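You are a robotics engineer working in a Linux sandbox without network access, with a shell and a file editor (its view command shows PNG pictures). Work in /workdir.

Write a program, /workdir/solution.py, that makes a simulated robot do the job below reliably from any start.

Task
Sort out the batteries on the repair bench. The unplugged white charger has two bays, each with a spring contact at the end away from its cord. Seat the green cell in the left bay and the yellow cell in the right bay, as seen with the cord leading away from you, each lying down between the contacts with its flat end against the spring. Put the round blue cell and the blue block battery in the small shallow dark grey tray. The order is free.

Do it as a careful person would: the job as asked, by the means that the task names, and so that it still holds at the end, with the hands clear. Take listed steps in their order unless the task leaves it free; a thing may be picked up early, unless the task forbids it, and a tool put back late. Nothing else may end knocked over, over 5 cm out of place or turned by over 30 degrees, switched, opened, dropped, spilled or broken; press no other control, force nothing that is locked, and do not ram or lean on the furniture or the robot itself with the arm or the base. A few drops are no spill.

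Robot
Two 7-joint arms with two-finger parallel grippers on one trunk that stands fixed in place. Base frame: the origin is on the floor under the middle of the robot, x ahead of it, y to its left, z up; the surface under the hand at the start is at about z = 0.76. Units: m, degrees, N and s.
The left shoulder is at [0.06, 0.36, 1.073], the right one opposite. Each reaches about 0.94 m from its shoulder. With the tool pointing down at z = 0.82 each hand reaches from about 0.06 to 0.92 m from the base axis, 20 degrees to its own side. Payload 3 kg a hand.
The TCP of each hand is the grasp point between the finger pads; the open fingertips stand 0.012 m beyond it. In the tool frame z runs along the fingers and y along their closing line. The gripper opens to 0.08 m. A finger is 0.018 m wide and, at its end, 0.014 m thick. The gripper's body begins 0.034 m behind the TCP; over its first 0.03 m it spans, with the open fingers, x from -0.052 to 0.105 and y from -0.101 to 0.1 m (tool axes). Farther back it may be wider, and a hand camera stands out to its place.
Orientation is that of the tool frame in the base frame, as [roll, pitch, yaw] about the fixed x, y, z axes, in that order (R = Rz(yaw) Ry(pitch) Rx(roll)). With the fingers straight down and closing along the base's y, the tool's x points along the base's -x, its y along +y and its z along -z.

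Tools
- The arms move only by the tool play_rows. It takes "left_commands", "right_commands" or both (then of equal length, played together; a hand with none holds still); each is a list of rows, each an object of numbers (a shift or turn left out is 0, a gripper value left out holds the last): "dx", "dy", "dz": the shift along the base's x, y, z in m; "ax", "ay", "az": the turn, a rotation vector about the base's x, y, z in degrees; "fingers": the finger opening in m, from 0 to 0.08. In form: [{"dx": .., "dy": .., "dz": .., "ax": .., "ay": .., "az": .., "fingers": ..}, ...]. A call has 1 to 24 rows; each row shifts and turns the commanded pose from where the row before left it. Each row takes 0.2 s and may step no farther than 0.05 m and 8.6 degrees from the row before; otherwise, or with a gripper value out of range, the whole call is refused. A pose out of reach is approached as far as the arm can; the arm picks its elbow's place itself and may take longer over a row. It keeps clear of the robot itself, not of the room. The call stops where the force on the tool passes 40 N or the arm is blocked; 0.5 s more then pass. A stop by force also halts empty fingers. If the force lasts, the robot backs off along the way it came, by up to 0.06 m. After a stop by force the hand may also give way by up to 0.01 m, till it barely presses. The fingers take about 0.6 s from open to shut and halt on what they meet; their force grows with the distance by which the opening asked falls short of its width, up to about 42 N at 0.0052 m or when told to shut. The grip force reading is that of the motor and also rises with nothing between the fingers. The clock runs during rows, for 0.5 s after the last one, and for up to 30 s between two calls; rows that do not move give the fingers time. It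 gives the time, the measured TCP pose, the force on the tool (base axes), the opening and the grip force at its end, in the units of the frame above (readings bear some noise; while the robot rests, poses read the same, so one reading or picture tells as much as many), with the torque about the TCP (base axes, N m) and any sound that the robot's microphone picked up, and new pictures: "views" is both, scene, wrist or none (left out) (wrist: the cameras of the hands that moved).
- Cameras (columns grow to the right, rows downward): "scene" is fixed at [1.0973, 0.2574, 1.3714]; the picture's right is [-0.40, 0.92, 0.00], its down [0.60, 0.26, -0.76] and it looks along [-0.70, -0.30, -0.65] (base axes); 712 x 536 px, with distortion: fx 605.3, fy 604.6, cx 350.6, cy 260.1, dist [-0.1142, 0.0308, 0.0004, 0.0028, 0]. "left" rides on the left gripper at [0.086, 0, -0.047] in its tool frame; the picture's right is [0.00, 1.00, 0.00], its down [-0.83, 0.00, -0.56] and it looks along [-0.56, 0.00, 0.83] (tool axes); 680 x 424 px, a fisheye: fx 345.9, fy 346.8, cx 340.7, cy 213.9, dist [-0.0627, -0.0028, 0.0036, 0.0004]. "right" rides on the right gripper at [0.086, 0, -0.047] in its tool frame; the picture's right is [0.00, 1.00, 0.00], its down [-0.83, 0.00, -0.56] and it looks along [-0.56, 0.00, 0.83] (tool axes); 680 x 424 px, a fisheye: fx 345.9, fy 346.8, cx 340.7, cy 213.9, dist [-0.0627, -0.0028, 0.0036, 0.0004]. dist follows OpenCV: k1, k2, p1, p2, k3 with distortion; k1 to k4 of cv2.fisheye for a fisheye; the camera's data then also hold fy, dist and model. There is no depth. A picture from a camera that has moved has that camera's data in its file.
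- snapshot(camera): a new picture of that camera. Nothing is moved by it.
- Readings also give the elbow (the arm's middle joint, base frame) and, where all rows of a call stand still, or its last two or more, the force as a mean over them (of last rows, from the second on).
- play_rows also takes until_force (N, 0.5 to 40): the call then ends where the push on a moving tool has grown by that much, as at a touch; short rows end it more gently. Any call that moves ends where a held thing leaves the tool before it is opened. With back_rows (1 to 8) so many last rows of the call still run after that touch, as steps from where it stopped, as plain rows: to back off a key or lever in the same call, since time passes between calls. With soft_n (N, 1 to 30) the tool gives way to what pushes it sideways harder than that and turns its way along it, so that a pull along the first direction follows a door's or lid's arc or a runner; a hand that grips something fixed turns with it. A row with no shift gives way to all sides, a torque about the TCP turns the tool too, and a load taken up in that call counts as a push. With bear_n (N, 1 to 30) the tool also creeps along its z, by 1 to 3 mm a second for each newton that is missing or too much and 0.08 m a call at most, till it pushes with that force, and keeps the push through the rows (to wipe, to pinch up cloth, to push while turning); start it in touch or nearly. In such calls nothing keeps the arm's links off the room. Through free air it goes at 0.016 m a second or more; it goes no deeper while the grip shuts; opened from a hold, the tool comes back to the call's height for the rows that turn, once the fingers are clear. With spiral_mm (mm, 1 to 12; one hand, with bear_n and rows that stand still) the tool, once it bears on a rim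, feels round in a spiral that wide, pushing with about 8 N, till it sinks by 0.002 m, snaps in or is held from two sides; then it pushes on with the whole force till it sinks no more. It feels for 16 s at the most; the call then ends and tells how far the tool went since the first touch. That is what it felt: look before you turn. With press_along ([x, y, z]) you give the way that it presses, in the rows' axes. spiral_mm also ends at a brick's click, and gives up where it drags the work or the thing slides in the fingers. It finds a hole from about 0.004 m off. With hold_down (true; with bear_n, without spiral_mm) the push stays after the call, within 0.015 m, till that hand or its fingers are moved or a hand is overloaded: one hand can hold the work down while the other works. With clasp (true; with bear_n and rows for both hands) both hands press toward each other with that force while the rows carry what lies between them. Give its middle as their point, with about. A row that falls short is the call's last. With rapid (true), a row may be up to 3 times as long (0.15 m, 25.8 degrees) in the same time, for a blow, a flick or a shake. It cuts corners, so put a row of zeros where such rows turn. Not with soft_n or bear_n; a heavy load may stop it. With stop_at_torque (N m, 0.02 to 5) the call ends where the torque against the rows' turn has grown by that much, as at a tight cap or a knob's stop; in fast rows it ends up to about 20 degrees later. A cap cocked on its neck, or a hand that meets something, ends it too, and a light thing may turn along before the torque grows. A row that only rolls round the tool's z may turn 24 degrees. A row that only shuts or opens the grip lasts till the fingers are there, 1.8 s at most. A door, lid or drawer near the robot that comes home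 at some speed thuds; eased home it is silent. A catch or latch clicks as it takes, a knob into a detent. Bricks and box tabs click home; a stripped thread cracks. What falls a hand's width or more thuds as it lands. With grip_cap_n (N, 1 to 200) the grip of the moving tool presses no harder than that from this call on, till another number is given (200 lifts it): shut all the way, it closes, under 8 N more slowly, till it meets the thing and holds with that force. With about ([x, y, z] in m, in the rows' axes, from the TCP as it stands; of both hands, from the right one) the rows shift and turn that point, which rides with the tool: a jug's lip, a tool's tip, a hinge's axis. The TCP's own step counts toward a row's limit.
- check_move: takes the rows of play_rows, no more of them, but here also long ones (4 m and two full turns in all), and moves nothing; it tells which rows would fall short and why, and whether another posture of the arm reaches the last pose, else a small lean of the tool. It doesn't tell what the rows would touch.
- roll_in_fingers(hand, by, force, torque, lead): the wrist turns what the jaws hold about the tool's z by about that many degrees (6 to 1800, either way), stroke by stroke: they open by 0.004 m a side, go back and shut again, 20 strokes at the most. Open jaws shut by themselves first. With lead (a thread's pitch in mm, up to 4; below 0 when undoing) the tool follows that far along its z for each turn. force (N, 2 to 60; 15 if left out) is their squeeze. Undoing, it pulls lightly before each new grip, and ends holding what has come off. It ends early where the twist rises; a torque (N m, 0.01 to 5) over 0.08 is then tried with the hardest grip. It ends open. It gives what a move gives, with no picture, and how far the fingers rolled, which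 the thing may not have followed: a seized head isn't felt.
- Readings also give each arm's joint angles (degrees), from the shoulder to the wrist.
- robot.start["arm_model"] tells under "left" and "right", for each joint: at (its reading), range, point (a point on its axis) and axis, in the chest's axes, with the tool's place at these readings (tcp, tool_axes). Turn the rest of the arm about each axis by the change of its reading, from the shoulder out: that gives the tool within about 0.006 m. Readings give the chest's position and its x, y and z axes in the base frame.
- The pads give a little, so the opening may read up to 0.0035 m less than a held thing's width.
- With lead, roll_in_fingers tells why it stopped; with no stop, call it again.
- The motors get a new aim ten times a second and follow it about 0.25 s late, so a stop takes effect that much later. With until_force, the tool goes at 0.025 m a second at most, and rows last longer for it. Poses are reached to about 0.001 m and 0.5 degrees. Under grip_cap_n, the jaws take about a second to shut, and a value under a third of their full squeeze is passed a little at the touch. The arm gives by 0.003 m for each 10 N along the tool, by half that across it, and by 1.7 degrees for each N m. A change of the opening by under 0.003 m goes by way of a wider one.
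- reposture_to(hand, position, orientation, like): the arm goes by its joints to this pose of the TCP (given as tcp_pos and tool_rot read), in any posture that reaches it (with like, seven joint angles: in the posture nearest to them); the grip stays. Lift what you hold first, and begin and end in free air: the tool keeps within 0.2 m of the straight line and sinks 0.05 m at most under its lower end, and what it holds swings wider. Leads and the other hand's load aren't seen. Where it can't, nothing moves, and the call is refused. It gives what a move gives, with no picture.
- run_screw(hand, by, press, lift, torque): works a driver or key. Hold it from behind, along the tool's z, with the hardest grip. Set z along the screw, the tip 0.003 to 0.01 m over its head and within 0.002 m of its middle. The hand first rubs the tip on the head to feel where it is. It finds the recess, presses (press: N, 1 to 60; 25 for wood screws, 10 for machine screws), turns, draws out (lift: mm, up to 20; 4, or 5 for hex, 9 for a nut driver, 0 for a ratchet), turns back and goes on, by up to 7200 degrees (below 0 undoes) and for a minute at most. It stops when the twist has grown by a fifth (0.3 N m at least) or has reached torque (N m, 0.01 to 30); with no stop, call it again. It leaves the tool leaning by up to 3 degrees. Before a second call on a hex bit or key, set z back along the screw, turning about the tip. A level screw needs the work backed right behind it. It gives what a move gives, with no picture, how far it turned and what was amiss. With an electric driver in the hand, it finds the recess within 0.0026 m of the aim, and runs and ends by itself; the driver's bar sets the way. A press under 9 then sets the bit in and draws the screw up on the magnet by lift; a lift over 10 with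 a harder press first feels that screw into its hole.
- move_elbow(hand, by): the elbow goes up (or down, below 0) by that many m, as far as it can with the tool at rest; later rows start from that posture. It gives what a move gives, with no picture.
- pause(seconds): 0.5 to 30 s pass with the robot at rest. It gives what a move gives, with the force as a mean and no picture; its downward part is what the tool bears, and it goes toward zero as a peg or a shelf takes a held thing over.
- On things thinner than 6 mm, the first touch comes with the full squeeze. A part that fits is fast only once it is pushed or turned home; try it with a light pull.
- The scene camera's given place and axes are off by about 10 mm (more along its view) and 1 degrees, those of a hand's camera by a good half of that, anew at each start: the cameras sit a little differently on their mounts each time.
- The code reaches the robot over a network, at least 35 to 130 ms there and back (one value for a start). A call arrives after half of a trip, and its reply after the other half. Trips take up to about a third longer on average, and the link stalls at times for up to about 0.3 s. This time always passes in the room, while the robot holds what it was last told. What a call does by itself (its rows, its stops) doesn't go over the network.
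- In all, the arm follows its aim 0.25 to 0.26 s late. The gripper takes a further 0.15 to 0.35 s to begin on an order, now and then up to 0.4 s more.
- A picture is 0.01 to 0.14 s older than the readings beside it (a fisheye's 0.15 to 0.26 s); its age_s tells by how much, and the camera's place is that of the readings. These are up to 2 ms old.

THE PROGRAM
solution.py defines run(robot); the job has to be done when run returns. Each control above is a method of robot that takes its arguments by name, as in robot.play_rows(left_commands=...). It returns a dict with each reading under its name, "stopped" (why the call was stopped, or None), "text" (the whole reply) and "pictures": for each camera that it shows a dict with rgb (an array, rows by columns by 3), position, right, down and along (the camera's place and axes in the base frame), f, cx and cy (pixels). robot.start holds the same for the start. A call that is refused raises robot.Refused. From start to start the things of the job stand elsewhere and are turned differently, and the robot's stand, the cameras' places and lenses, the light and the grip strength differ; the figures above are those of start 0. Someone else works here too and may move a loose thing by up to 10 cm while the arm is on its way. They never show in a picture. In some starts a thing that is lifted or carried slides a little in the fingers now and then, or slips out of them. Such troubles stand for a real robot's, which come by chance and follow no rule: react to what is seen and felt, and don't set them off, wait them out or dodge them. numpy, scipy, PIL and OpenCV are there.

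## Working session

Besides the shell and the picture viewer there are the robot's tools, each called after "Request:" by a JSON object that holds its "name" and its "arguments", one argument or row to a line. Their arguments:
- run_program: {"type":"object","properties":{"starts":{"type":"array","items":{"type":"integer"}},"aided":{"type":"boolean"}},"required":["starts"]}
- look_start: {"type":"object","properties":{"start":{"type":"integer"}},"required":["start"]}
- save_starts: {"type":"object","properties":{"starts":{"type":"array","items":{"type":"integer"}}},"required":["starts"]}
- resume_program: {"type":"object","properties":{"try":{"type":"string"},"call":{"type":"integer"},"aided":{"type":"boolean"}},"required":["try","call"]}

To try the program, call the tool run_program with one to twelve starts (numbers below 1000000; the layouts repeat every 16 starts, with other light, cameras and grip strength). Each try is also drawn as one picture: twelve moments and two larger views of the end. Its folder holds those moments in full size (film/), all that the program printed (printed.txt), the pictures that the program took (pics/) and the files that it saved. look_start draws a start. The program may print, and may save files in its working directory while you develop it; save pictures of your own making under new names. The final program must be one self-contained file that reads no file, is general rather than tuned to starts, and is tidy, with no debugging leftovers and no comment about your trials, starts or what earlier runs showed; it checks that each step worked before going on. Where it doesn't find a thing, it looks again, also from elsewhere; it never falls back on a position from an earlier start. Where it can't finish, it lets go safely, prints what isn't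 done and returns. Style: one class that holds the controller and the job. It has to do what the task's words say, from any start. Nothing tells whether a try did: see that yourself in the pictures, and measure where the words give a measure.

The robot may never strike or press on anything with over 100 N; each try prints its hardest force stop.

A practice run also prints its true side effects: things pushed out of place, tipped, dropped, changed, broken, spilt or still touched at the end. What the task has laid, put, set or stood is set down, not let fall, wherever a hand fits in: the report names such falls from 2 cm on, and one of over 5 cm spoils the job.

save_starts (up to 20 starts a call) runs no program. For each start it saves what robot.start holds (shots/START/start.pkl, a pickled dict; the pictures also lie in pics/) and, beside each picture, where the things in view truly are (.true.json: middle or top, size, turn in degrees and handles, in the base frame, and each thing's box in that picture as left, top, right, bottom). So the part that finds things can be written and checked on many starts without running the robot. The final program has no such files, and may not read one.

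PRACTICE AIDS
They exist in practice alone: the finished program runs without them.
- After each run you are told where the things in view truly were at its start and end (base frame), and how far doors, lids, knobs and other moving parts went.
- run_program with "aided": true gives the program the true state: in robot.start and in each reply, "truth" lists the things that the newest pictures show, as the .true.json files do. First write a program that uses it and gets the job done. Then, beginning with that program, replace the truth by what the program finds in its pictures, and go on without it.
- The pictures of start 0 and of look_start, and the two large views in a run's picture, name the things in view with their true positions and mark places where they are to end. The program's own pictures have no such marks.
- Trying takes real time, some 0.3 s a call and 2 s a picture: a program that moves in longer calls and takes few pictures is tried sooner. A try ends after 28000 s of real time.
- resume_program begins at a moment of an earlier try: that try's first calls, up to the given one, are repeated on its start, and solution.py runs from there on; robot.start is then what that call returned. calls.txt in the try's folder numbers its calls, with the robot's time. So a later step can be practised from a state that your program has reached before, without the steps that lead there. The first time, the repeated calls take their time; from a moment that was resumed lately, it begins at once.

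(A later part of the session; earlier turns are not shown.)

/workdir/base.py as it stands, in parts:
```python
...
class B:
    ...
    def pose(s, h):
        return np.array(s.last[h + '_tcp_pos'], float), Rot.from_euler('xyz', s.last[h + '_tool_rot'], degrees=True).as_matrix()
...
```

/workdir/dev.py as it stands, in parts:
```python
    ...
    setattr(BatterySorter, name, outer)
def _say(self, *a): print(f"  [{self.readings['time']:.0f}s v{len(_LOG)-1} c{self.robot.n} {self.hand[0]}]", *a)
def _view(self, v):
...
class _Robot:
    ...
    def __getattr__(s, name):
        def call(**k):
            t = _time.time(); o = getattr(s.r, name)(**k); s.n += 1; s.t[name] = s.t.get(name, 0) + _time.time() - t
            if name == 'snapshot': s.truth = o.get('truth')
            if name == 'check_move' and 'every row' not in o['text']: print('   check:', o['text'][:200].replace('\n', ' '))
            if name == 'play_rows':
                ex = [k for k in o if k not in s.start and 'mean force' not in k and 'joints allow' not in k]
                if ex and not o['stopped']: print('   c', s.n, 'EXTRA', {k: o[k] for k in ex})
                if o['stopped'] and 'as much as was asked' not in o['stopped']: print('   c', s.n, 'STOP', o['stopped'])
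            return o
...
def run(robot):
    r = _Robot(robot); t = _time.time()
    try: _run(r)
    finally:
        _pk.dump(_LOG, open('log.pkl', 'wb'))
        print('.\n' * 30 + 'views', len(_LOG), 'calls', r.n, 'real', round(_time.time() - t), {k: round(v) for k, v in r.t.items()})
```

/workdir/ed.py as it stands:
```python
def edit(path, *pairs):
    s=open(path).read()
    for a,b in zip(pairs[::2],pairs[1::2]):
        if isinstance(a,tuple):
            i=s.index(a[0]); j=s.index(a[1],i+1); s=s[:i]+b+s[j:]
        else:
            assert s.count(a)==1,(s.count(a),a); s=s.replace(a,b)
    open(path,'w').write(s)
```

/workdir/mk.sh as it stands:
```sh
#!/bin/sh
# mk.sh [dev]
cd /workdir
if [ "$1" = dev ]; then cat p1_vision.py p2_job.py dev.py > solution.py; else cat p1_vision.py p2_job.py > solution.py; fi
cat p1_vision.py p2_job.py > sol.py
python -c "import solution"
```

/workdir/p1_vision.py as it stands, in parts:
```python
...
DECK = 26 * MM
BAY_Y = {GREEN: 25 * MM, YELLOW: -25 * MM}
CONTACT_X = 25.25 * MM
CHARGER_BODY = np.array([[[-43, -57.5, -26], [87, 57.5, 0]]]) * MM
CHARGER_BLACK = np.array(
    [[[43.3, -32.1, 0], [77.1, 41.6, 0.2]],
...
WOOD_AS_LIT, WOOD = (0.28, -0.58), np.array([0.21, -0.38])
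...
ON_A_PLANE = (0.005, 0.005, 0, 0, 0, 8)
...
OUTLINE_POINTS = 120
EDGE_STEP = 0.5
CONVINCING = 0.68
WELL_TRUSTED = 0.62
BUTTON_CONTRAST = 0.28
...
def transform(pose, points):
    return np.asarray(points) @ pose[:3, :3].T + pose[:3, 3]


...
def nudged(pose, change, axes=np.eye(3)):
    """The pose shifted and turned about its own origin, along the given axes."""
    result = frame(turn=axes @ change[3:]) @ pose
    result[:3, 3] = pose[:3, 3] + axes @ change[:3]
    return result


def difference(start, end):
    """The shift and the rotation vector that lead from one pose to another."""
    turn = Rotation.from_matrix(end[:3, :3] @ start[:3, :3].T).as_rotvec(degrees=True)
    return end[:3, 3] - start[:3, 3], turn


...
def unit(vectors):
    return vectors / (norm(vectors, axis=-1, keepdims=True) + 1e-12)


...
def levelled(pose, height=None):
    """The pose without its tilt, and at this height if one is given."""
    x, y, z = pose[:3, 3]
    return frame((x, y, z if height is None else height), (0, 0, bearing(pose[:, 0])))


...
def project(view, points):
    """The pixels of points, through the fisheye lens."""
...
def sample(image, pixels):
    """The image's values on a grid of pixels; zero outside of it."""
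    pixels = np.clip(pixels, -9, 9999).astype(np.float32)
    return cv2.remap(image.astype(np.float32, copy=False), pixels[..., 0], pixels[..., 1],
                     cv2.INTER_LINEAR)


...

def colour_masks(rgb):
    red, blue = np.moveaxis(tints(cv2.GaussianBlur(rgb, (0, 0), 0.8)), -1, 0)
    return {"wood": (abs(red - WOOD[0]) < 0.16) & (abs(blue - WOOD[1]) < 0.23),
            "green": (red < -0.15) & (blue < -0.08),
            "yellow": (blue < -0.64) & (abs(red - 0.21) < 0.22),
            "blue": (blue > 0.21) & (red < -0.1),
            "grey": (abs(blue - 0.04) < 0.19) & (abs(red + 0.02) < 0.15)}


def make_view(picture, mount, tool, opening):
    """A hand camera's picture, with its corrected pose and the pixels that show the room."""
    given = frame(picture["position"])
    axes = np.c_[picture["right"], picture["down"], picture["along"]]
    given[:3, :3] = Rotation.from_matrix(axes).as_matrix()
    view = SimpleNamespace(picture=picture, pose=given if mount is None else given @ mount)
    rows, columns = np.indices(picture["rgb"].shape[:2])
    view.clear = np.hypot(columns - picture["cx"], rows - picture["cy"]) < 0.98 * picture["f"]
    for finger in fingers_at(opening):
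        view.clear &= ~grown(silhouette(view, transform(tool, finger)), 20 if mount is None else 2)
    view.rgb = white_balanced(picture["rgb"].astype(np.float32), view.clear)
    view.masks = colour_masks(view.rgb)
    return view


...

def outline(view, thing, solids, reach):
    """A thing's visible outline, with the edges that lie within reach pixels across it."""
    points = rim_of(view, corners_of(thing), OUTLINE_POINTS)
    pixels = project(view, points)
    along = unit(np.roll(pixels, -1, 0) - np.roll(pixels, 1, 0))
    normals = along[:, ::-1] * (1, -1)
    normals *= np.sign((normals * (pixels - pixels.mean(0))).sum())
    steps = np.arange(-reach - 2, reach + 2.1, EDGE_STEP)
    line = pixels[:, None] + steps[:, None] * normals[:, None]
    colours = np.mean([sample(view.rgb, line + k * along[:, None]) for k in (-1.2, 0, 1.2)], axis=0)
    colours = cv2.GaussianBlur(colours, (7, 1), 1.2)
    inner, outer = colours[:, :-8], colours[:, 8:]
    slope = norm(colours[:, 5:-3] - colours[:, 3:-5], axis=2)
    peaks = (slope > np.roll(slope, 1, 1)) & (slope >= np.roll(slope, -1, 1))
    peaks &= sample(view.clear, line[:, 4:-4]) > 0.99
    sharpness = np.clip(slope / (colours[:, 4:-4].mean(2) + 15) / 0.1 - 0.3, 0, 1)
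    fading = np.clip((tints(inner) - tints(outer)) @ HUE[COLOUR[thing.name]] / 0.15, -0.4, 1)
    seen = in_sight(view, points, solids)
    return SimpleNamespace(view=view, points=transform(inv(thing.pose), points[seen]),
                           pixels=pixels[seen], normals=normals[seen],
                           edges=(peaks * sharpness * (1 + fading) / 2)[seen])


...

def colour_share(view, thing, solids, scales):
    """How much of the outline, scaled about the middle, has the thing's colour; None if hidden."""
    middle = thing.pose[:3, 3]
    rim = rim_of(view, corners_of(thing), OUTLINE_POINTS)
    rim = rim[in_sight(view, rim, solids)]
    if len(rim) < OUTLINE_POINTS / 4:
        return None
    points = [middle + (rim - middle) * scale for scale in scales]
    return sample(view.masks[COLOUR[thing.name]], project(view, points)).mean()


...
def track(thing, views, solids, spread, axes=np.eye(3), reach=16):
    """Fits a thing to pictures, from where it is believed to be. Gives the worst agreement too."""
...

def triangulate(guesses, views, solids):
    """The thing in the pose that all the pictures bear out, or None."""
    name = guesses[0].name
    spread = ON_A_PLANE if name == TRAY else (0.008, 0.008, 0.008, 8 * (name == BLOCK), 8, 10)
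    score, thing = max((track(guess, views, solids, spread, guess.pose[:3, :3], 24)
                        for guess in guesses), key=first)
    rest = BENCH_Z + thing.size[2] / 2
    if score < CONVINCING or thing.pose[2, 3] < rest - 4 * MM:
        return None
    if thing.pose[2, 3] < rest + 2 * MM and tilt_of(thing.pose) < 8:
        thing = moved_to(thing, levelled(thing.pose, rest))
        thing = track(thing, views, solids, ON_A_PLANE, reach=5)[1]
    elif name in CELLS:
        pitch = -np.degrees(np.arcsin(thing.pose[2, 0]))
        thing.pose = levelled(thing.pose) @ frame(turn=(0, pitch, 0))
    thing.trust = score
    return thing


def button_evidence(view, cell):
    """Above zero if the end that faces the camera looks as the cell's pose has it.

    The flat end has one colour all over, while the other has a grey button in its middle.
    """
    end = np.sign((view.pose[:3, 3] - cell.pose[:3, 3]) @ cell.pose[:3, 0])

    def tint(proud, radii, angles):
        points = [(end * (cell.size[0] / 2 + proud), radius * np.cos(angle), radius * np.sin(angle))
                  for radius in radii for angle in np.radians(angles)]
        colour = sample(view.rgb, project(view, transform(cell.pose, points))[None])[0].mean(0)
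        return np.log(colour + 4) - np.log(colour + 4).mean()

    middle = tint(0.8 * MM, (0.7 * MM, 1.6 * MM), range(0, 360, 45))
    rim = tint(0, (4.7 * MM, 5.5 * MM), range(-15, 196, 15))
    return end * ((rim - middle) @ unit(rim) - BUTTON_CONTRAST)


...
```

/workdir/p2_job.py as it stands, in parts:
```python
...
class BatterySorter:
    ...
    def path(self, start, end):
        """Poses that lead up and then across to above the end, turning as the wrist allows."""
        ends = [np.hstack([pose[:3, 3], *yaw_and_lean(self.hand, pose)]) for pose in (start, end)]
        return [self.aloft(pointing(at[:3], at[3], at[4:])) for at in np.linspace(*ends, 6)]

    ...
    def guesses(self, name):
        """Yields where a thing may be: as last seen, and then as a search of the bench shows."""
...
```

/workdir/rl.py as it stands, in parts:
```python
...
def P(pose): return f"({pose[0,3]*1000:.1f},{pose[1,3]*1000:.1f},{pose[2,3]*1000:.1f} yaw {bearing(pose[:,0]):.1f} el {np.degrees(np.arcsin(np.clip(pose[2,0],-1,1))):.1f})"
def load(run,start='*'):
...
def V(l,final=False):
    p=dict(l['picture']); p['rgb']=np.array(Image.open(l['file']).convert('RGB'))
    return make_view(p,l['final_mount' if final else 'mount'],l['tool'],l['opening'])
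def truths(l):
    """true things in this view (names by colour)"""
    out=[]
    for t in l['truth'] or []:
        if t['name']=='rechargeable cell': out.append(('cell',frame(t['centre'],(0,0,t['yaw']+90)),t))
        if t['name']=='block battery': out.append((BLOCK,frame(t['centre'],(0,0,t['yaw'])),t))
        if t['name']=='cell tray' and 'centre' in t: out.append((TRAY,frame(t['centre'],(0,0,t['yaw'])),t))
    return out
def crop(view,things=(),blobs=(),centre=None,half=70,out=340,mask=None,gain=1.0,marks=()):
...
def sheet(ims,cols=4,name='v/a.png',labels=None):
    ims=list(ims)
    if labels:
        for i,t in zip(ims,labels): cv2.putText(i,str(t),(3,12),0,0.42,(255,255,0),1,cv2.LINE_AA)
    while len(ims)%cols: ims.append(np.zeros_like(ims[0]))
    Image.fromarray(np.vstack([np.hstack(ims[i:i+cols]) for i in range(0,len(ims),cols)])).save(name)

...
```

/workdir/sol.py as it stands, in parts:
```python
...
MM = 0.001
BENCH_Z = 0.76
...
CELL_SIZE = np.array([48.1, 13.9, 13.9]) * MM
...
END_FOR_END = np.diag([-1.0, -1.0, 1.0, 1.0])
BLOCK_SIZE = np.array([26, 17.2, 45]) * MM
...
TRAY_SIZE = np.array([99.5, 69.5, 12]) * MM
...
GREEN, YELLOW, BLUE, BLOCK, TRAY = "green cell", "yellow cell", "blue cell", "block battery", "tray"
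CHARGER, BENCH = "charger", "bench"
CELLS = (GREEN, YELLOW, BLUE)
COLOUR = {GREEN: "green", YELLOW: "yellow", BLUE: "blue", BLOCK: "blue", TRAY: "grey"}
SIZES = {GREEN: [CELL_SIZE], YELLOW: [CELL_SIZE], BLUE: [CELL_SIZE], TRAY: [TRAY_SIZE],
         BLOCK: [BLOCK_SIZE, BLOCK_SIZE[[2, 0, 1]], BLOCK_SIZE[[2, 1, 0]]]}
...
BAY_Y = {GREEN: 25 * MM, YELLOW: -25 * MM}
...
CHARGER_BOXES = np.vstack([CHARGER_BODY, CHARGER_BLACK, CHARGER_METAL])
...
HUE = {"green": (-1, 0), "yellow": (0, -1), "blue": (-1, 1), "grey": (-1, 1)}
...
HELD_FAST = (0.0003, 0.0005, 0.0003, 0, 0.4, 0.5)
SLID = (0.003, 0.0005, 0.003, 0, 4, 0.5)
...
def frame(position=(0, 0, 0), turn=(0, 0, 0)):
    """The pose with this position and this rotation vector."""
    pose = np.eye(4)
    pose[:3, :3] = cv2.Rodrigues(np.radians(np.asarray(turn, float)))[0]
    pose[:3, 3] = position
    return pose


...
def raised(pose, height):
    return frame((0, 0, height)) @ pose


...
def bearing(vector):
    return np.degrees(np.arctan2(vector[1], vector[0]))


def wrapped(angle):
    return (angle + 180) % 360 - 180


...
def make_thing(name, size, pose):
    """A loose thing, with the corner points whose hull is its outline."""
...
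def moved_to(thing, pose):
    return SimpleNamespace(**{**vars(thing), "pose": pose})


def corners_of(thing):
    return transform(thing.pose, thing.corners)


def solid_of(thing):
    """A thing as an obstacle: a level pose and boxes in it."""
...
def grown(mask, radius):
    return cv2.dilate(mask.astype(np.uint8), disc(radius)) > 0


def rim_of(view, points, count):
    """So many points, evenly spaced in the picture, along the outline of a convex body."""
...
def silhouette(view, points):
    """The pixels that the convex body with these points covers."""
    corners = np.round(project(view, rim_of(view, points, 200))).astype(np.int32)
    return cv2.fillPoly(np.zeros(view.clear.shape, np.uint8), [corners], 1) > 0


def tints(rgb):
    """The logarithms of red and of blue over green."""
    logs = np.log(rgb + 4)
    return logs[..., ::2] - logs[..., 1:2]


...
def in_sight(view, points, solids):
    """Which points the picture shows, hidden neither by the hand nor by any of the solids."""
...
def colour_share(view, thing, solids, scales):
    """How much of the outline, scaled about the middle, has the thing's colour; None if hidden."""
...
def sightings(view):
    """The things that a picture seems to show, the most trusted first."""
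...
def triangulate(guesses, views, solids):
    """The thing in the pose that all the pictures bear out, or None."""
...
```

View /workdir/v/a.png

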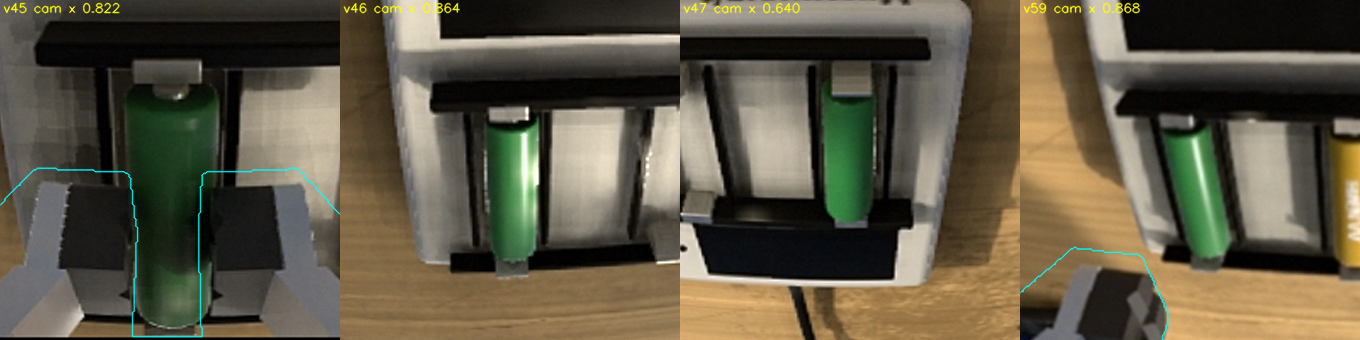

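```bash
cd /workdir && python - <<'E'
from ed import edit
edit('dev.py',
"""def _say(self, *a): print(""","""_TXT = []
_print = print
def _note(*a): _TXT.append(' '.join(map(str, a)))
def print(*a): _note(*a); _print(*a)
def _say(self, *a): _note(""",
"print('   check:'","_note('   check:'",
"print('   c', s.n, 'EXTRA'","_note('   c', s.n, 'EXTRA'",
"print('   c', s.n, 'STOP'","_note('   c', s.n, 'STOP'",
"""        print('.\\n' * 30 + 'views', len(_LOG)""","""        open('log.txt', 'w').write('\\n'.join(_TXT) + '\\n')
        print('views', len(_LOG)""")
E
cat > bm.py <<'E'
"""benchmark data: inspection pairs and in-hand views with truth"""
from rl import *
import functools
def runs():
    for d in sorted(glob.glob('/workdir/runs/*')):
        n,s=os.path.basename(d).split('_start')
        if int(n)>=8 and s.isdigit() and os.path.exists(d+'/log.pkl'):
            try: L=load(n,s)
            except AssertionError: continue
            if any(l['truth'] for l in L): yield f'{int(n)}/{s}',L
def named(l):
    """truth by name; cells are told apart by what follows them in the list / by order"""
    out={}; T=l['truth'] or []
    cells=[t for t in T if t['name']=='rechargeable cell']
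    for k,p,t in truths(l):
        if k!='cell': out[k]=t
    return out,cells
def true_thing(l,name,near):
    kind='cell' if name in CELLS else name
    c=[x for x in truths(l) if x[0]==kind]
    if not c: return None
    x=min(c,key=lambda x:norm(x[1][:3,3]-near))
    return x[1] if norm(x[1][:2,3]-near[:2])<0.02 else None
def solids_of(l,but):
    s={n:solid_of(t) for n,t in l['things'].items() if n!=but}
    if l['charger'] is not None: s[CHARGER]=(l['charger'],CHARGER_BOXES)
    return s
def fresh(t):
    n=make_thing(t.name,min(SIZES[t.name],key=lambda s:norm(s-t.size)),t.pose); n.trust=t.trust; return n
def fix(L):
    for l in L:
        l['things']={n:fresh(t) for n,t in l['things'].items()}
        if l['held']: l['held']=fresh(l['held'])
    return L
def pairs():
    for tag,L in runs():
        fix(L); i=0
        while i<len(L)-1:
            a,b=L[i],L[i+1]
            if a['where'][-2:]==['inspect','look'] and b['where'][-2:]==['inspect','look']:
                aim=[(l['tool'][:3,3]+l['tool'][:3,2]*0.075) for l in (a,b)]
                mid=np.mean(aim,0)
                cand=[t for t in a['things'].values() if (t.name==TRAY)==(a['tool'][2,3]-BENCH_Z>0.112 and abs(mid[2]-0.801)<0.002)]
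                if cand:
                    g=min(cand,key=lambda t:norm(t.pose[:2,3]-mid[:2]))
                    if norm(g.pose[:2,3]-mid[:2])<0.02:
                        T=true_thing(b,g.name,g.pose[:3,3]); T0=true_thing(a,g.name,g.pose[:3,3])
                        if T is not None and T0 is not None and norm(T[:3,3]-T0[:3,3])>0.0015: T=None
                        yield f'{tag} v{i}',g,(a,b),T
                i+=2
            else: i+=1
def helds():
    for tag,L in runs():
        fix(L)
        for i,l in enumerate(L):
            if l['held']:
                t=moved_to(l['held'],l['tool']@l['held'].pose)
                T=true_thing(l,t.name,t.pose[:3,3])
                if T is not None: yield f'{tag} v{i}',t,l,T
def err(t,T):
    """along, across, up, yaw, elevation"""
    d=t.pose[:3,3]-T[:3,3]
    if t.name==BLOCK and t.size[2]>0.04: d[2]+=0.0015
    yaw=wrapped(2*(bearing(t.pose[:,0])-bearing(T[:,0])))/2
    return np.r_[d@T[:3,:3]*1000,yaw,np.degrees(np.arcsin(t.pose[2,0]))]
E
cat > b1.py <<'E'
from bm import *
import time
E=[];t0=time.time()
for tag,g,ls,T in pairs():
    vs=[V(l) for l in ls]
    gs=[g]+[t for v in vs for t in sightings(v) if t.name==g.name]
    t=triangulate(gs,vs,solids_of(ls[1],g.name))
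    if T is None: print(tag,g.name,'no truth near', t and P(t.pose)); continue
    if t is None: print(tag,g.name,'FAILED'); continue
    e=err(t,T); E.append(e)
    if abs(e[:3]).max()>1.6 or abs(e[3])>2 or t.trust<.75: print(tag,g.name,'z',T[2,3],np.round(e,1),round(t.trust,2))
E=np.array(E); print(len(E),'rms',np.round(np.sqrt((E**2).mean(0)),2),round(time.time()-t0))
E
python b1.py
```

```text
8/0 v7 tray no truth near (477.0,127.0,766.0 yaw 145.1 el 0.0)
8/0 v136 yellow cell z 0.767 [-1.7 -0.1  4.2 -0.1  4.4] 0.75
8/0 v143 yellow cell no truth near (660.1,-63.6,767.0 yaw 166.9 el 0.0)
8/0 v149 yellow cell z 0.767 [-0.  -0.4 -0.   0.3  0. ] 0.71
10/0 v14 blue cell no truth near (623.0,-163.1,767.0 yaw 23.1 el 0.0)
10/0 v46 green cell z 0.797 [-1.7  0.3  3.  -0.2 -0.6] 0.92
10/0 v51 yellow cell z 0.767 [-2.4 -0.2  3.5  0.1 -3.4] 0.74
10/5 v18 blue cell z 0.771 [ 1.  -1.6  3.  -0.  -3.3] 0.88
10/5 v20 block battery FAILED
10/5 v22 block battery FAILED
10/5 v25 block battery FAILED
10/5 v28 block battery z 0.784 [-0.8  0.3 -0.  -1.7  0. ] 0.71
10/5 v48 green cell z 0.793 [-0.9  0.4  7.  -0.  -5.8] 0.92
10/5 v53 yellow cell no truth near None
10/5 v55 yellow cell z 0.767 [-3.3  0.4  2.6  0.1 -1.9] 0.75
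10/5 v66 yellow cell z 0.793 [-2.   0.1  0.3  0.6  2.2] 0.92
11/12 v7 tray no truth near None
11/12 v12 blue cell z 0.767 [-1.8  0.9 -0.  -0.2  0. ] 0.98
11/12 v17 blue cell z 0.771 [-2.5  0.4  3.3  0.1  0.7] 0.91
11/12 v24 block battery z 0.784 [-0.5 -1.8 -0.  -2.1  0. ] 0.97
11/12 v30 tray no truth near None
11/12 v36 tray no truth near None
11/12 v59 green cell z 0.793 [-3.  -0.8  0.5  0.3  2.1] 0.95
11/12 v61 green cell z 0.793 [-3.  -1.8 -0.4  0.4  5.8] 0.95
11/12 v63 yellow cell z 0.767 [ 0.5  1.1 -0.   0.5  0. ] 0.74
11/12 v74 yellow cell z 0.793 [-3.3 -0.8  2.   0.1 -0.5] 0.93
11/2 v17 blue cell z 0.771 [-5.1 -1.3  3.8  0.3 -2.3] 0.79
11/2 v19 block battery no truth near None
11/2 v21 block battery no truth near None
11/2 v24 block battery no truth near None
11/2 v28 block battery no truth near None
11/2 v40 green cell no truth near (777.1,215.2,767.0 yaw 29.6 el 0.0)
11/2 v46 green cell z 0.793 [ 3.   1.7  0.7 -0.1  3.2] 0.98
11/3 v15 blue cell z 0.771 [-1.4 -0.4  1.9  0.1 -5.1] 0.92
11/8 v18 blue cell z 0.771 [ 1.2  0.3  3.1  0.3 -1.8] 0.83
11/8 v24 block battery FAILED
11/8 v38 block battery FAILED
11/8 v43 block battery FAILED
11/8 v48 block battery FAILED
11/8 v60 block battery FAILED
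11/8 v84 green cell z 0.793 [-3.2  0.8  2.1 -0.3 -2.1] 0.94
11/8 v102 yellow cell z 0.767 [-1.7 -0.  -0.  -0.2  0. ] 0.88
11/8 v107 yellow cell z 0.767 [-1.7  0.4 -0.   0.6  0. ] 0.81
94 rms [1.32 0.64 1.28 0.47 1.49] 63
```

```bash
cd /workdir && cat > mkset.py <<'E'
"""cache single views of resting things with truth, and in-hand views"""
from bm import *
S=[];H=[]
for tag,L in runs():
    fix(L)
    for i,l in enumerate(L):
        if l['mount'] is None or l['held'] or not l['truth']: continue
        if l['where'][-2] not in('inspect','pick_up'): continue
        v=None
        for kind,T,t in truths(l):
            cam=np.array(l['picture']['position'])
            if norm(T[:3,3]-cam)>(0.2 if kind==TRAY else 0.185): continue
            v=v or V(l)
            if kind=='cell':
                c=[(colour_share(v,make_thing(n,CELL_SIZE,T),{},(.3,.5,.7)) or 0,n) for n in CELLS]
                if max(c)[0]<0.1: continue
                th=make_thing(max(c)[1],CELL_SIZE,T@frame((-0.7*MM,0,0)))
            elif kind==BLOCK:
                if T[2,3]<0.78: continue
                th=make_thing(BLOCK,BLOCK_SIZE,raised(T,-1.5*MM))
            else: th=make_thing(TRAY,TRAY_SIZE,T)
            so=solids_of(l,th.name)
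            if in_sight(v,rim_of(v,corners_of(th),120),so).mean()<0.6: continue
            S.append((f'{tag} v{i}',th,l,so))
print(len(S)); import collections; print(collections.Counter((s[1].name,round(s[1].pose[2,3],2)) for s in S))
pickle.dump(S,open('single.pkl','wb'))
E
python mkset.py
cat > q2.py <<'E'
from bm import *
import collections
S=pickle.load(open('single.pkl','rb'))
D=collections.defaultdict(list)
for tag,t,l,so in S[::2]:
    v=V(l); m=silhouette(v,corners_of(t)); rgb=cv2.GaussianBlur(v.rgb,(0,0),.8)
    inn=~grown(~m,2)&v.clear; out=grown(m,14)&~grown(m,4)&v.clear
    D[COLOUR[t.name]+'i'].append(tints(rgb[inn])); D[COLOUR[t.name]+'o'].append(tints(rgb[out]))
ims=[]
for c in HUE:
    im=np.zeros((400,400,3),np.uint8)
    for k,ch in(('i',1),('o',0)):
        x=np.vstack(D[c+k]); h=np.histogram2d(x[:,1],x[:,0],200,[[-2,2],[-2,2]])[0][::-1]
        im[...,ch]=cv2.resize(np.clip(np.log1p(h/len(x)*2e5)*32,0,255).astype(np.uint8),(400,400),interpolation=0)
    for g in range(0,400,50): im[g,:,2]=120; im[:,g,2]=120
    im[200,:,2]=255; im[:,200,2]=255
    ims.append(im)
sheet(ims,4,labels=list(HUE))
E
python q2.py
```

```text
389
Counter({('blue cell', 0.77): 95, ('yellow cell', 0.77): 82, ('green cell', 0.77): 57, ('block battery', 0.78): 55, ('tray', 0.77): 50, ('green cell', 0.79): 20, ('block battery', 0.79): 16, ('yellow cell', 0.79): 11, ('green cell', 0.8): 3})
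```

View /workdir/v/a.png

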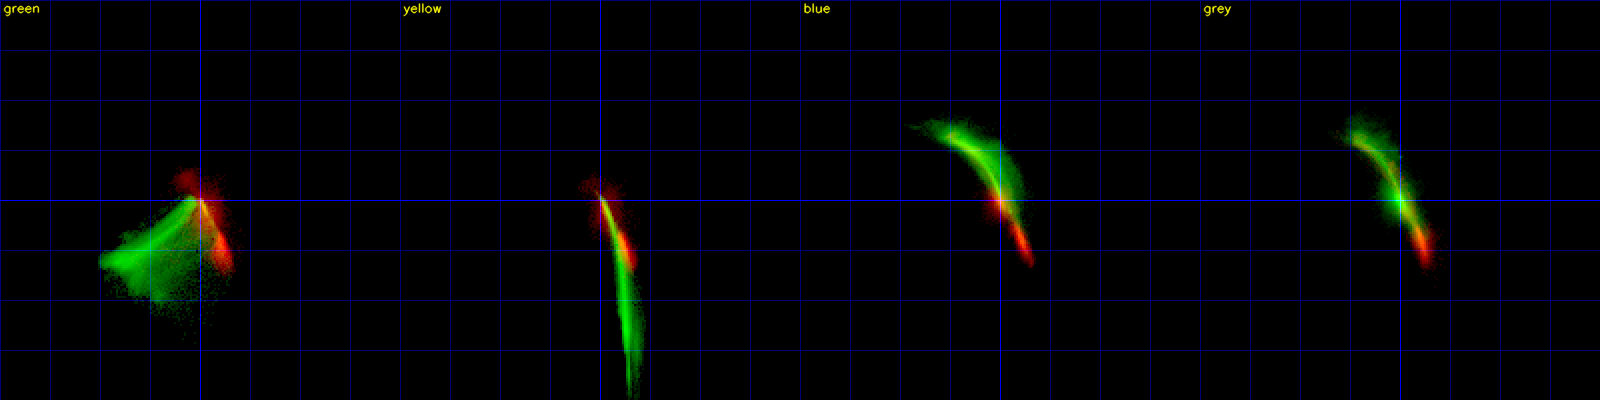

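```bash
cd /workdir && python - <<'E'
from ed import edit
edit('p1_vision.py',
("def colour_masks","def make_view"),'''def colour_masks(rgb):
    red, blue = np.moveaxis(tints(cv2.GaussianBlur(rgb, (0, 0), 0.8)), -1, 0)
    return {"wood": (abs(red - WOOD[0]) < 0.16) & (abs(blue - WOOD[1]) < 0.23),
            "green": (red + 0.4 * blue < -0.17) & (blue < -0.05),
            "yellow": (blue < -0.7) & (abs(red - 0.23) < 0.22),
            "blue": blue - 0.3 * red > 0.28,
            "grey": (abs(blue - 0.04) < 0.19) & (abs(red + 0.02) < 0.15)}


''',
("def outline(","def colour_share"),'''OPT = SimpleNamespace(region=1.0, balance=0.5, crowd=1.0, fade=0.15, sharp=0.1, prior=0.005, sigma=0.8)
def outline(view, thing, solids, reach):
    """A thing's visible outline, with the edges that lie within reach pixels across it."""
    points = rim_of(view, corners_of(thing), OUTLINE_POINTS)
    pixels = project(view, points)
    along = unit(np.roll(pixels, -1, 0) - np.roll(pixels, 1, 0))
    normals = along[:, ::-1] * (1, -1)
    normals *= np.sign((normals * (pixels - pixels.mean(0))).sum())
    steps = np.arange(-reach - 2, reach + 2.1, EDGE_STEP)
    line = pixels[:, None] + steps[:, None] * normals[:, None]
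    colours, own = [
        np.mean([sample(image, line + k * along[:, None]) for k in (-1.2, 0, 1.2)], axis=0)
        for image in (view.rgb, view.masks[COLOUR[thing.name]].astype(np.float32))]
    colours = cv2.GaussianBlur(colours, (7, 1), 1.2)
    inner, outer = colours[:, :-8], colours[:, 8:]
    slope = norm(colours[:, 5:-3] - colours[:, 3:-5], axis=2)
    peaks = (slope > np.roll(slope, 1, 1)) & (slope >= np.roll(slope, -1, 1))
    clear = sample(view.clear, line[:, 4:-4]) > 0.99
    sharpness = np.clip(slope / (colours[:, 4:-4].mean(2) + 15) / OPT.sharp - 0.3, 0, 1)
    fading = np.clip((tints(inner) - tints(outer)) @ HUE[COLOUR[thing.name]] / OPT.fade, -0.4, 1)
    seen = in_sight(view, points, solids)
    return SimpleNamespace(view=view, points=transform(inv(thing.pose), points[seen]),
                           pixels=pixels[seen], normals=normals[seen],
                           edges=(clear * peaks * sharpness * (1 + fading) / 2)[seen],
                           borders=(clear * (own[:, 3:-5] - own[:, 5:-3]) / 2)[seen])


def align(thing, rims, spread, axes, reach):
    """The thing, moved within about the spread so that its outlines lie on the strongest edges."""
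    basis = np.diag(spread)[:, np.array(spread) > 0]

    def offsets(change):
        pose = nudged(thing.pose, change, axes)
        return np.concatenate([
            ((project(rim.view, transform(pose, rim.points)) - rim.pixels) * rim.normals).sum(1)
            for rim in rims])

    slopes = np.column_stack([offsets(change / 1000) * 1000 for change in basis.T])
    edges = np.vstack([rim.edges for rim in rims])
    edges = edges / np.maximum(1, OPT.crowd * cv2.boxFilter(edges, -1, (21, 1), normalize=False))
    edges = np.pad(edges + OPT.region * np.vstack([rim.borders for rim in rims]), ((0, 0), (40, 40)))
    weights = np.concatenate([np.exp(8 * rim.normals @ rim.normals.T).sum(1) for rim in rims]) ** -OPT.balance
    weights /= weights.sum()
    count, freedoms = slopes.shape
    best, random = np.zeros(freedoms), np.random.default_rng(0)
    for radius in np.geomspace(reach / 4, 0.1, 9):
        shape = np.linalg.cholesky(inv(slopes.T @ slopes / (count * radius ** 2) + np.eye(freedoms)))
        tries = best + random.normal(size=(600, freedoms)) @ shape.T
        nearness = cv2.GaussianBlur(edges, (61, 1), max(OPT.sigma, radius / 2) / EDGE_STEP)
        columns = tries @ slopes.T / EDGE_STEP + (edges.shape[1] - 1) / 2
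        support = sample(nearness / (nearness.max() + 1e-9),
                         np.dstack(np.broadcast_arrays(columns, np.arange(count)))) @ weights
        best = tries[np.argsort(OPT.prior * (tries ** 2).sum(1) - support)[:5]].mean(0)
    return moved_to(thing, nudged(thing.pose, basis @ best, axes))


''')
E
./mk.sh dev
cat > b2.py <<'E'
from bm import *
import collections, multiprocessing as mp
cv2.setNumThreads(1)
S=pickle.load(open('single.pkl','rb'))
variants=eval(sys.argv[1]); base=dict(vars(OPT))
def job(k):
    tag,t,l,so=S[k]; t=fresh(t); v=V(l); out=[]
    for var in variants:
        vars(OPT).update({**base,**var}); r=np.random.default_rng(k); o=[]
        for _ in range(3):
            g=moved_to(t,nudged(t.pose,r.uniform(-1,1,6)*(.004,.004,0,0,0,6)))
            s,f=track(g,[v],so,ON_A_PLANE,reach=24)
            o.append(np.r_[(f.pose-t.pose)[:3,3]@t.pose[:3,:2]*1000,difference(t.pose,f.pose)[1][2],s])
        out.append(o)
    return out
R=np.array(mp.Pool(2).map(job,range(len(S))))
pickle.dump(R,open('b2.pkl','wb'))
grp=np.array([s[1].name[:4]+('^' if s[1].pose[2,3]-s[1].size[2]/2>BENCH_Z+.002 else '') for s in S])
print(' '*30,*[f'{g:>12}' for g in sorted(set(grp))])
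for j,var in enumerate(variants):
    e=norm(R[:,j,:,:2],axis=-1)
    print(f'{str(var)[:30]:30}',*[f'{np.sqrt((e[grp==g]**2).mean()):4.1f}/{(e[grp==g]>2.8).mean()*100:2.0f}/{np.percentile(R[grp==g,j,:,3],10):.2f}' for g in sorted(set(grp))])
E
time OMP_NUM_THREADS=1 python b2.py "[dict(region=0,balance=0,crowd=0),dict(region=0,crowd=0),dict(region=0),{},dict(region=.5),dict(balance=1),dict(fade=.3),dict(sharp=.06),dict(sigma=1.2)]"
```

```text
                                       bloc        bloc^         blue        blue^         gree        gree^         tray         yell        yell^
{'region': 0, 'balance': 0, 'c  1.1/ 4/0.91  1.1/ 0/0.92  0.6/ 0/0.99  1.2/ 0/0.91  0.9/ 0/0.97  1.6/ 4/0.94  1.0/ 0/0.87  0.9/ 0/0.75  0.9/ 0/0.91
{'region': 0, 'crowd': 0}       1.0/ 2/0.92  1.1/ 0/0.92  0.6/ 0/0.99  1.2/ 0/0.91  0.9/ 0/0.97  1.7/ 9/0.93  1.1/ 0/0.87  1.0/ 1/0.75  1.2/ 3/0.92
{'region': 0}                   1.1/ 3/0.92  1.2/ 0/0.91  0.6/ 0/0.99  1.2/ 1/0.91  0.9/ 0/0.97  1.7/ 9/0.93  1.2/ 0/0.82  1.0/ 1/0.75  1.2/ 3/0.93
{}                              1.3/ 4/0.89  1.2/ 0/0.90  0.6/ 1/0.97  1.2/ 0/0.91  0.9/ 0/0.97  2.0/14/0.69  1.2/ 2/0.75  1.0/ 0/0.74  1.4/ 0/0.89
{'region': 0.5}                 1.1/ 2/0.91  1.2/ 0/0.91  0.6/ 0/0.98  1.2/ 0/0.91  0.9/ 0/0.97  1.8/10/0.91  1.2/ 2/0.82  1.0/ 0/0.76  1.1/ 0/0.92
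{'balance': 1}                  0.9/ 1/0.89  1.2/ 0/0.88  0.6/ 1/0.97  1.2/ 1/0.91  0.9/ 0/0.97  2.1/17/0.75  1.4/ 6/0.74  1.0/ 0/0.75  1.4/ 0/0.86
{'fade': 0.3}                   1.3/ 4/0.88  1.2/ 0/0.89  0.6/ 1/0.96  1.2/ 0/0.91  0.9/ 0/0.97  1.9/12/0.73  1.3/ 3/0.73  1.0/ 0/0.73  1.5/ 0/0.88
{'sharp': 0.06}                 1.6/ 8/0.90  1.2/ 0/0.93  0.7/ 1/0.96  1.2/ 0/0.92  0.9/ 0/0.98  2.0/14/0.73  1.5/ 6/0.78  1.0/ 0/0.83  1.4/ 0/0.91
{'sigma': 1.2}                  1.2/ 4/0.91  1.2/ 0/0.90  0.6/ 1/0.97  1.2/ 1/0.91  0.9/ 0/0.97  1.9/13/0.83  1.3/ 2/0.79  1.0/ 0/0.75  1.3/ 0/0.90
real	2m31.380s
user	4m55.077s
sys	0m1.776s
```

```bash
cd /workdir && python - <<'E'
from ed import edit
old=open('old1_v1.py').read()
seg=old[old.index('def outline('):old.index('def colour_share')]
edit('p1_vision.py',("OPT = SimpleNamespace","def colour_share"),seg.replace("+ 15) / 0.1 - 0.3","+ 15) / 0.08 - 0.3"))
E
./mk.sh dev
cat > q3.py <<'E'
from bm import *
# per-view on-plane fits from the truth: how far do the two views disagree?
for tag,g,ls,T in pairs():
    if T is None or g.name==TRAY or T[2,3]>0.785 or abs(T[2,3]-.771)<.002: continue
    t=moved_to(g,raised(T,-1.5*MM) if g.name==BLOCK else T)
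    o=[]
    for l in ls:
        v=V(l); s,f=track(t,[v],solids_of(l,g.name),ON_A_PLANE)
        d=(f.pose-t.pose)[:3,3]*1000; o.append(np.r_[d[:2],(d@l['tool'][:3,:2])])
    print(f'{tag:10} {l["hand"][0]} {g.name[:4]} base',*[np.round(x[:2],1) for x in o],' half-diff in tool axes',np.round((o[0][2:]+o[1][2:])/2,1))
E
python q3.py | awk 'NR>14'
```

```text
8/0 v78    r blue base [ 1.1 -0.3] [0.6 0.1]  half-diff in tool axes [0.2 0.3]
8/0 v81    r blue base [ 1.2 -0.1] [0.6 0.2]  half-diff in tool axes [0.2 0.3]
8/0 v85    r blue base [1.  0.1] [0.7 0. ]  half-diff in tool axes [0.2 0. ]
8/0 v88    r blue base [ 1.  -0.1] [0.9 0.1]  half-diff in tool axes [0.  0.1]
8/0 v91    r blue base [ 0.9 -0.1] [0.9 0. ]  half-diff in tool axes [-0.   0.1]
8/0 v108   l bloc base [ 0.5 -0.1] [0.  0.2]  half-diff in tool axes [0.2 0.1]
8/0 v111   l bloc base [ 0.6 -0.2] [0. 0.]  half-diff in tool axes [0.3 0.1]
8/0 v113   l bloc base [ 0.9 -0.1] [0.3 0.2]  half-diff in tool axes [0.3 0.2]
8/0 v116   l bloc base [0.4 0.1] [0.2 0. ]  half-diff in tool axes [ 0.1 -0.1]
8/0 v119   l gree base [-0.  0.] [0.2 0.1]  half-diff in tool axes [-0.1  0.1]
8/0 v125   r gree base [-0.1 -0.2] [0. 0.]  half-diff in tool axes [-0.1  0.1]
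8/0 v132   r gree base [0.1 0.2] [0.  0.4]  half-diff in tool axes [0.1 0.1]
8/0 v136   r yell base [0.3 0. ] [-0.2 -0.1]  half-diff in tool axes [ 0.3 -0. ]
8/0 v149   r yell base [-0.1 -0.6] [-0.  -0.3]  half-diff in tool axes [-0.   0.1]
10/0 v10   r blue base [0.8 0.2] [ 1.2 -0. ]  half-diff in tool axes [0.1 0.2]
10/0 v27   l bloc base [ 0.6 -0.1] [0.3 0.1]  half-diff in tool axes [0.2 0.1]
10/0 v35   l gree base [0.2 0.6] [-0.1  0.3]  half-diff in tool axes [-0.   0.2]
10/0 v40   r gree base [-0.5 -0. ] [-0.5 -0.2]  half-diff in tool axes [0.  0.1]
10/0 v51   r yell base [-0.1 -0.5] [ 0.1 -0.2]  half-diff in tool axes [ 0.1 -0.1]
10/0 v56   r yell base [-0.5 -0.5] [-0.3 -0.5]  half-diff in tool axes [0.1 0. ]
10/5 v13   r blue base [-0.9  0.4] [-0.9  0.9]  half-diff in tool axes [0.3 0.1]
10/5 v20   l bloc base [-0.9 -0.2] [-0.4  0.1]  half-diff in tool axes [0.3 0.1]
10/5 v22   l bloc base [-0.1  0.4] [-0.8  0.1]  half-diff in tool axes [0.4 0.1]
10/5 v25   l bloc base [3.8 3. ] [-0.8  0. ]  half-diff in tool axes [-2.7 -0.5]
10/5 v28   l bloc base [-0.8 -0.1] [ 0.  -0.1]  half-diff in tool axes [0.4 0.1]
10/5 v35   l gree base [-0.1  0.3] [0.2 0.3]  half-diff in tool axes [0.1 0.1]
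10/5 v40   l gree base [-1.5 -0.5] [-1.2 -0.6]  half-diff in tool axes [0.1 0. ]
10/5 v55   l yell base [-1.5 -0.1] [-1.2  0.2]  half-diff in tool axes [ 0.2 -0.2]
10/5 v60   l yell base [-1.1 -0.5] [-1.3 -0.2]  half-diff in tool axes [0.1 0.1]
11/12 v12  r blue base [-0.5 -1.9] [-0. -2.]  half-diff in tool axes [ 0.1 -0.2]
11/12 v24  l bloc base [3.1 1. ] [-7.6 -2.6]  half-diff in tool axes [1.8 5.3]
11/12 v41  r bloc base [ 0.1 -0.9] [-0.5 -1. ]  half-diff in tool axes [ 0.3 -0. ]
11/12 v48  l gree base [-0.2 -1.1] [ 0.7 -1.3]  half-diff in tool axes [ 0.5 -0. ]
11/12 v53  r gree base [-1.7 -1.3] [-1.3 -1.2]  half-diff in tool axes [ 0.2 -0.1]
11/12 v63  r yell base [ 0.2 -1.1] [-0.3 -1.2]  half-diff in tool axes [ 0.3 -0. ]
11/12 v68  r yell base [-1.  -1.5] [-1.6 -1.4]  half-diff in tool axes [0.3 0.1]
11/2 v6    r blue base [-0.2 -1.1] [-1.1 -0.8]  half-diff in tool axes [0.4 0.2]
11/2 v33   l bloc base [-0.3 -1.3] [-0.  -0.4]  half-diff in tool axes [ 0.5 -0.1]
11/2 v48   r yell base [-0.8 -1.5] [-0.1 -1. ]  half-diff in tool axes [0.6 0.4]
11/2 v53   r yell base [-0.7 -0.8] [ 0.4 -1.3]  half-diff in tool axes [0.5 0.3]
11/3 v10   r blue base [-0.7 -0.9] [ 0.3 -0.8]  half-diff in tool axes [ 0.5 -0.1]
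11/3 v17   r bloc base [ 0.2 -1.3] [-0.7 -1.3]  half-diff in tool axes [-0.3 -0.4]
11/3 v29   l gree base [1.1 0.2] [ 0.3 -0.5]  half-diff in tool axes [0.6 0. ]
11/3 v35   l gree base [-0.  -0.6] [-0.5 -0.3]  half-diff in tool axes [0.3 0.1]
11/3 v43   l yell base [ 0.8 -1.3] [ 0.3 -0.7]  half-diff in tool axes [0.4 0.1]
11/8 v13   r blue base [-0.5  0.7] [-1.1  0.3]  half-diff in tool axes [ 0.3 -0.2]
11/8 v24   l bloc base [-0.8 -0.6] [0.3 0.7]  half-diff in tool axes [0.8 0.2]
11/8 v38   r bloc base [-0.4  0.2] [0.1 0.4]  half-diff in tool axes [0.2 0.2]
11/8 v43   l bloc base [0.2 1.2] [-0.7 -0.6]  half-diff in tool axes [ 1.  -0.1]
11/8 v48   l bloc base [-0.2 -0.2] [0. 1.]  half-diff in tool axes [ 0.6 -0.2]
11/8 v60   l bloc base [-0.1  1.1] [-0.5 -0.5]  half-diff in tool axes [ 0.8 -0.2]
11/8 v73   l gree base [0.8 0.3] [-0.3  0.3]  half-diff in tool axes [0.6 0. ]
11/8 v78   l gree base [-0.   0.6] [-1.4  0.5]  half-diff in tool axes [ 0.7 -0.1]
11/8 v86   r yell base [-1.   0.3] [-0.6  0.1]  half-diff in tool axes [0.2 0.1]
11/8 v92   l yell base [-1.5  0.4] [-0.4  0.1]  half-diff in tool axes [0.6 0.2]
11/8 v97   l yell base [-1.7  0.7] [0.2 0.4]  half-diff in tool axes [0.9 0.1]
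11/8 v102  l yell base [-0.6  0.1] [-1.9 -0. ]  half-diff in tool axes [ 0.6 -0. ]
11/8 v107  l yell base [-2.   0.5] [-0.6  0.5]  half-diff in tool axes [ 0.7 -0. ]
```

```bash
cd /workdir && python - <<'E'
from ed import edit
edit('p1_vision.py',("def triangulate(","def button_evidence"),'''def triangulate(guesses, views, solids):
    """The thing in the pose that all the pictures bear out, or None.

    It is taken to lie level on the bench, the tray's floor or the charger, unless another
    pose agrees clearly better.
    """
    name, fits = guesses[0].name, []
    for guess, support in product(guesses, SUPPORTS[:1] if name == TRAY else SUPPORTS):
        rest = levelled(guess.pose, BENCH_Z + support + guess.size[2] / 2)
        if abs(rest[2, 3] - guess.pose[2, 3]) < DECK / 2:
            fits.append(track(moved_to(guess, rest), views, solids, ON_A_PLANE, reach=24))
    if name != TRAY and max(map(first, fits), default=0) < 1 - CLEARLY:
        spread = (0.008, 0.008, 0.008, 10 * (name == BLOCK), 10, 10)
        for guess in guesses + [thing for _, thing in sorted(fits, key=first)[-1:]]:
            score, thing = track(guess, views, solids, spread, guess.pose[:3, :3], 24)
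            if corners_of(thing)[:, 2].min() > BENCH_Z - 3 * MM:
                fits.append((score - CLEARLY, thing))
    score, thing = max(fits, key=first, default=(0, None))
    if score < CONVINCING:
        return None
    if name in CELLS:
        pitch = -np.degrees(np.arcsin(thing.pose[2, 0]))
        thing.pose = levelled(thing.pose) @ frame(turn=(0, pitch, 0))
    thing.trust = score
    return thing


''',
"CONVINCING = 0.68\n","CONVINCING, CLEARLY = 0.68, 0.06\n",
"CONTACT_X = 25.25 * MM\n","CONTACT_X = 25.25 * MM\nSUPPORTS = (0, 4 * MM, DECK, DECK + 4.3 * MM)\n")
E
./mk.sh dev; OMP_NUM_THREADS=1 python b1.py
```

```text
8/0 v7 tray no truth near (477.0,127.1,766.0 yaw 145.0 el 0.0)
8/0 v143 yellow cell no truth near (660.1,-63.7,767.0 yaw 166.9 el 0.0)
10/0 v14 blue cell no truth near (623.1,-163.1,767.0 yaw 23.1 el 0.0)
10/5 v53 yellow cell no truth near None
11/12 v7 tray no truth near None
11/12 v12 blue cell z 0.767 [-1.8  0.9 -0.  -0.2  0. ] 0.98
11/12 v30 tray no truth near None
11/12 v36 tray no truth near None
11/12 v61 green cell z 0.793 [-1.2 -1.9 -0.   0.1  0. ] 0.98
11/2 v19 block battery no truth near None
11/2 v21 block battery no truth near None
11/2 v24 block battery no truth near None
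11/2 v28 block battery no truth near None
11/2 v40 green cell no truth near (777.0,215.1,767.0 yaw 29.6 el 0.0)
11/2 v46 green cell z 0.793 [ 0.7  1.6 -0.  -0.2  0. ] 0.99
11/8 v18 blue cell z 0.771 [-1.8  0.1 -0.  -0.1  0. ] 0.94
102 rms [0.81 0.6  0.18 0.46 0.06] 95
```

```bash
cd /workdir && cat > mkpol.py <<'E'
from bm import *
S=pickle.load(open('single.pkl','rb')); D=[]
for tag,t,l,so in S:
    if t.name in BAY_Y and t.pose[2,3]<.775:
        v=V(l); s,f=track(fresh(t),[v],so,ON_A_PLANE); D.append((tag,f,l,'bench'))
for tag,t,l,T in helds():
    if t.name in BAY_Y and l['where'][-2]!='insert':
        v=V(l); so=solids_of(l,t.name)
        (fast,kept),(score,f)=[track(t,[v],so,sp,l['tool'][:3,:3],r) for sp,r in((HELD_FAST,8),(SLID,40))]
        if fast>score-.08: f=kept
        if f.pose[:3,0]@T[:3,0]<0: f.pose=f.pose@END_FOR_END
        D.append((tag,f,l,'hand'))
pickle.dump(D,open('pol.pkl','wb')); print(len(D))
E
python mkpol.py; cat > q4.py <<'E'
from bm import *
D=pickle.load(open('pol.pkl','rb'))
it=[]
for tag,c,l,k in D:
    v=V(l); eye=transform(inv(c.pose),v.pose[:3,3]); end=np.sign(eye[0]); ray=eye-(end*.024,0,0)
    ang=np.degrees(np.arcsin(end*unit(ray)[0])); px=.014*346/norm(ray)
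    if ang<5: continue
    im=crop(v,[],centre=project(v,transform(c.pose,(end*.024,0,0))),half=px*.62,out=96,gain=1.6)
    it.append((c.name,end,ang,im,f'{ang:.0f}{k[0]} {tag.split()[0]}'))
it.sort(key=lambda x:x[:3])
print(len(it))
sheet([x[3] for x in it],16,labels=[x[4] for x in it])
E
python q4.py
```

```text
213
180
```

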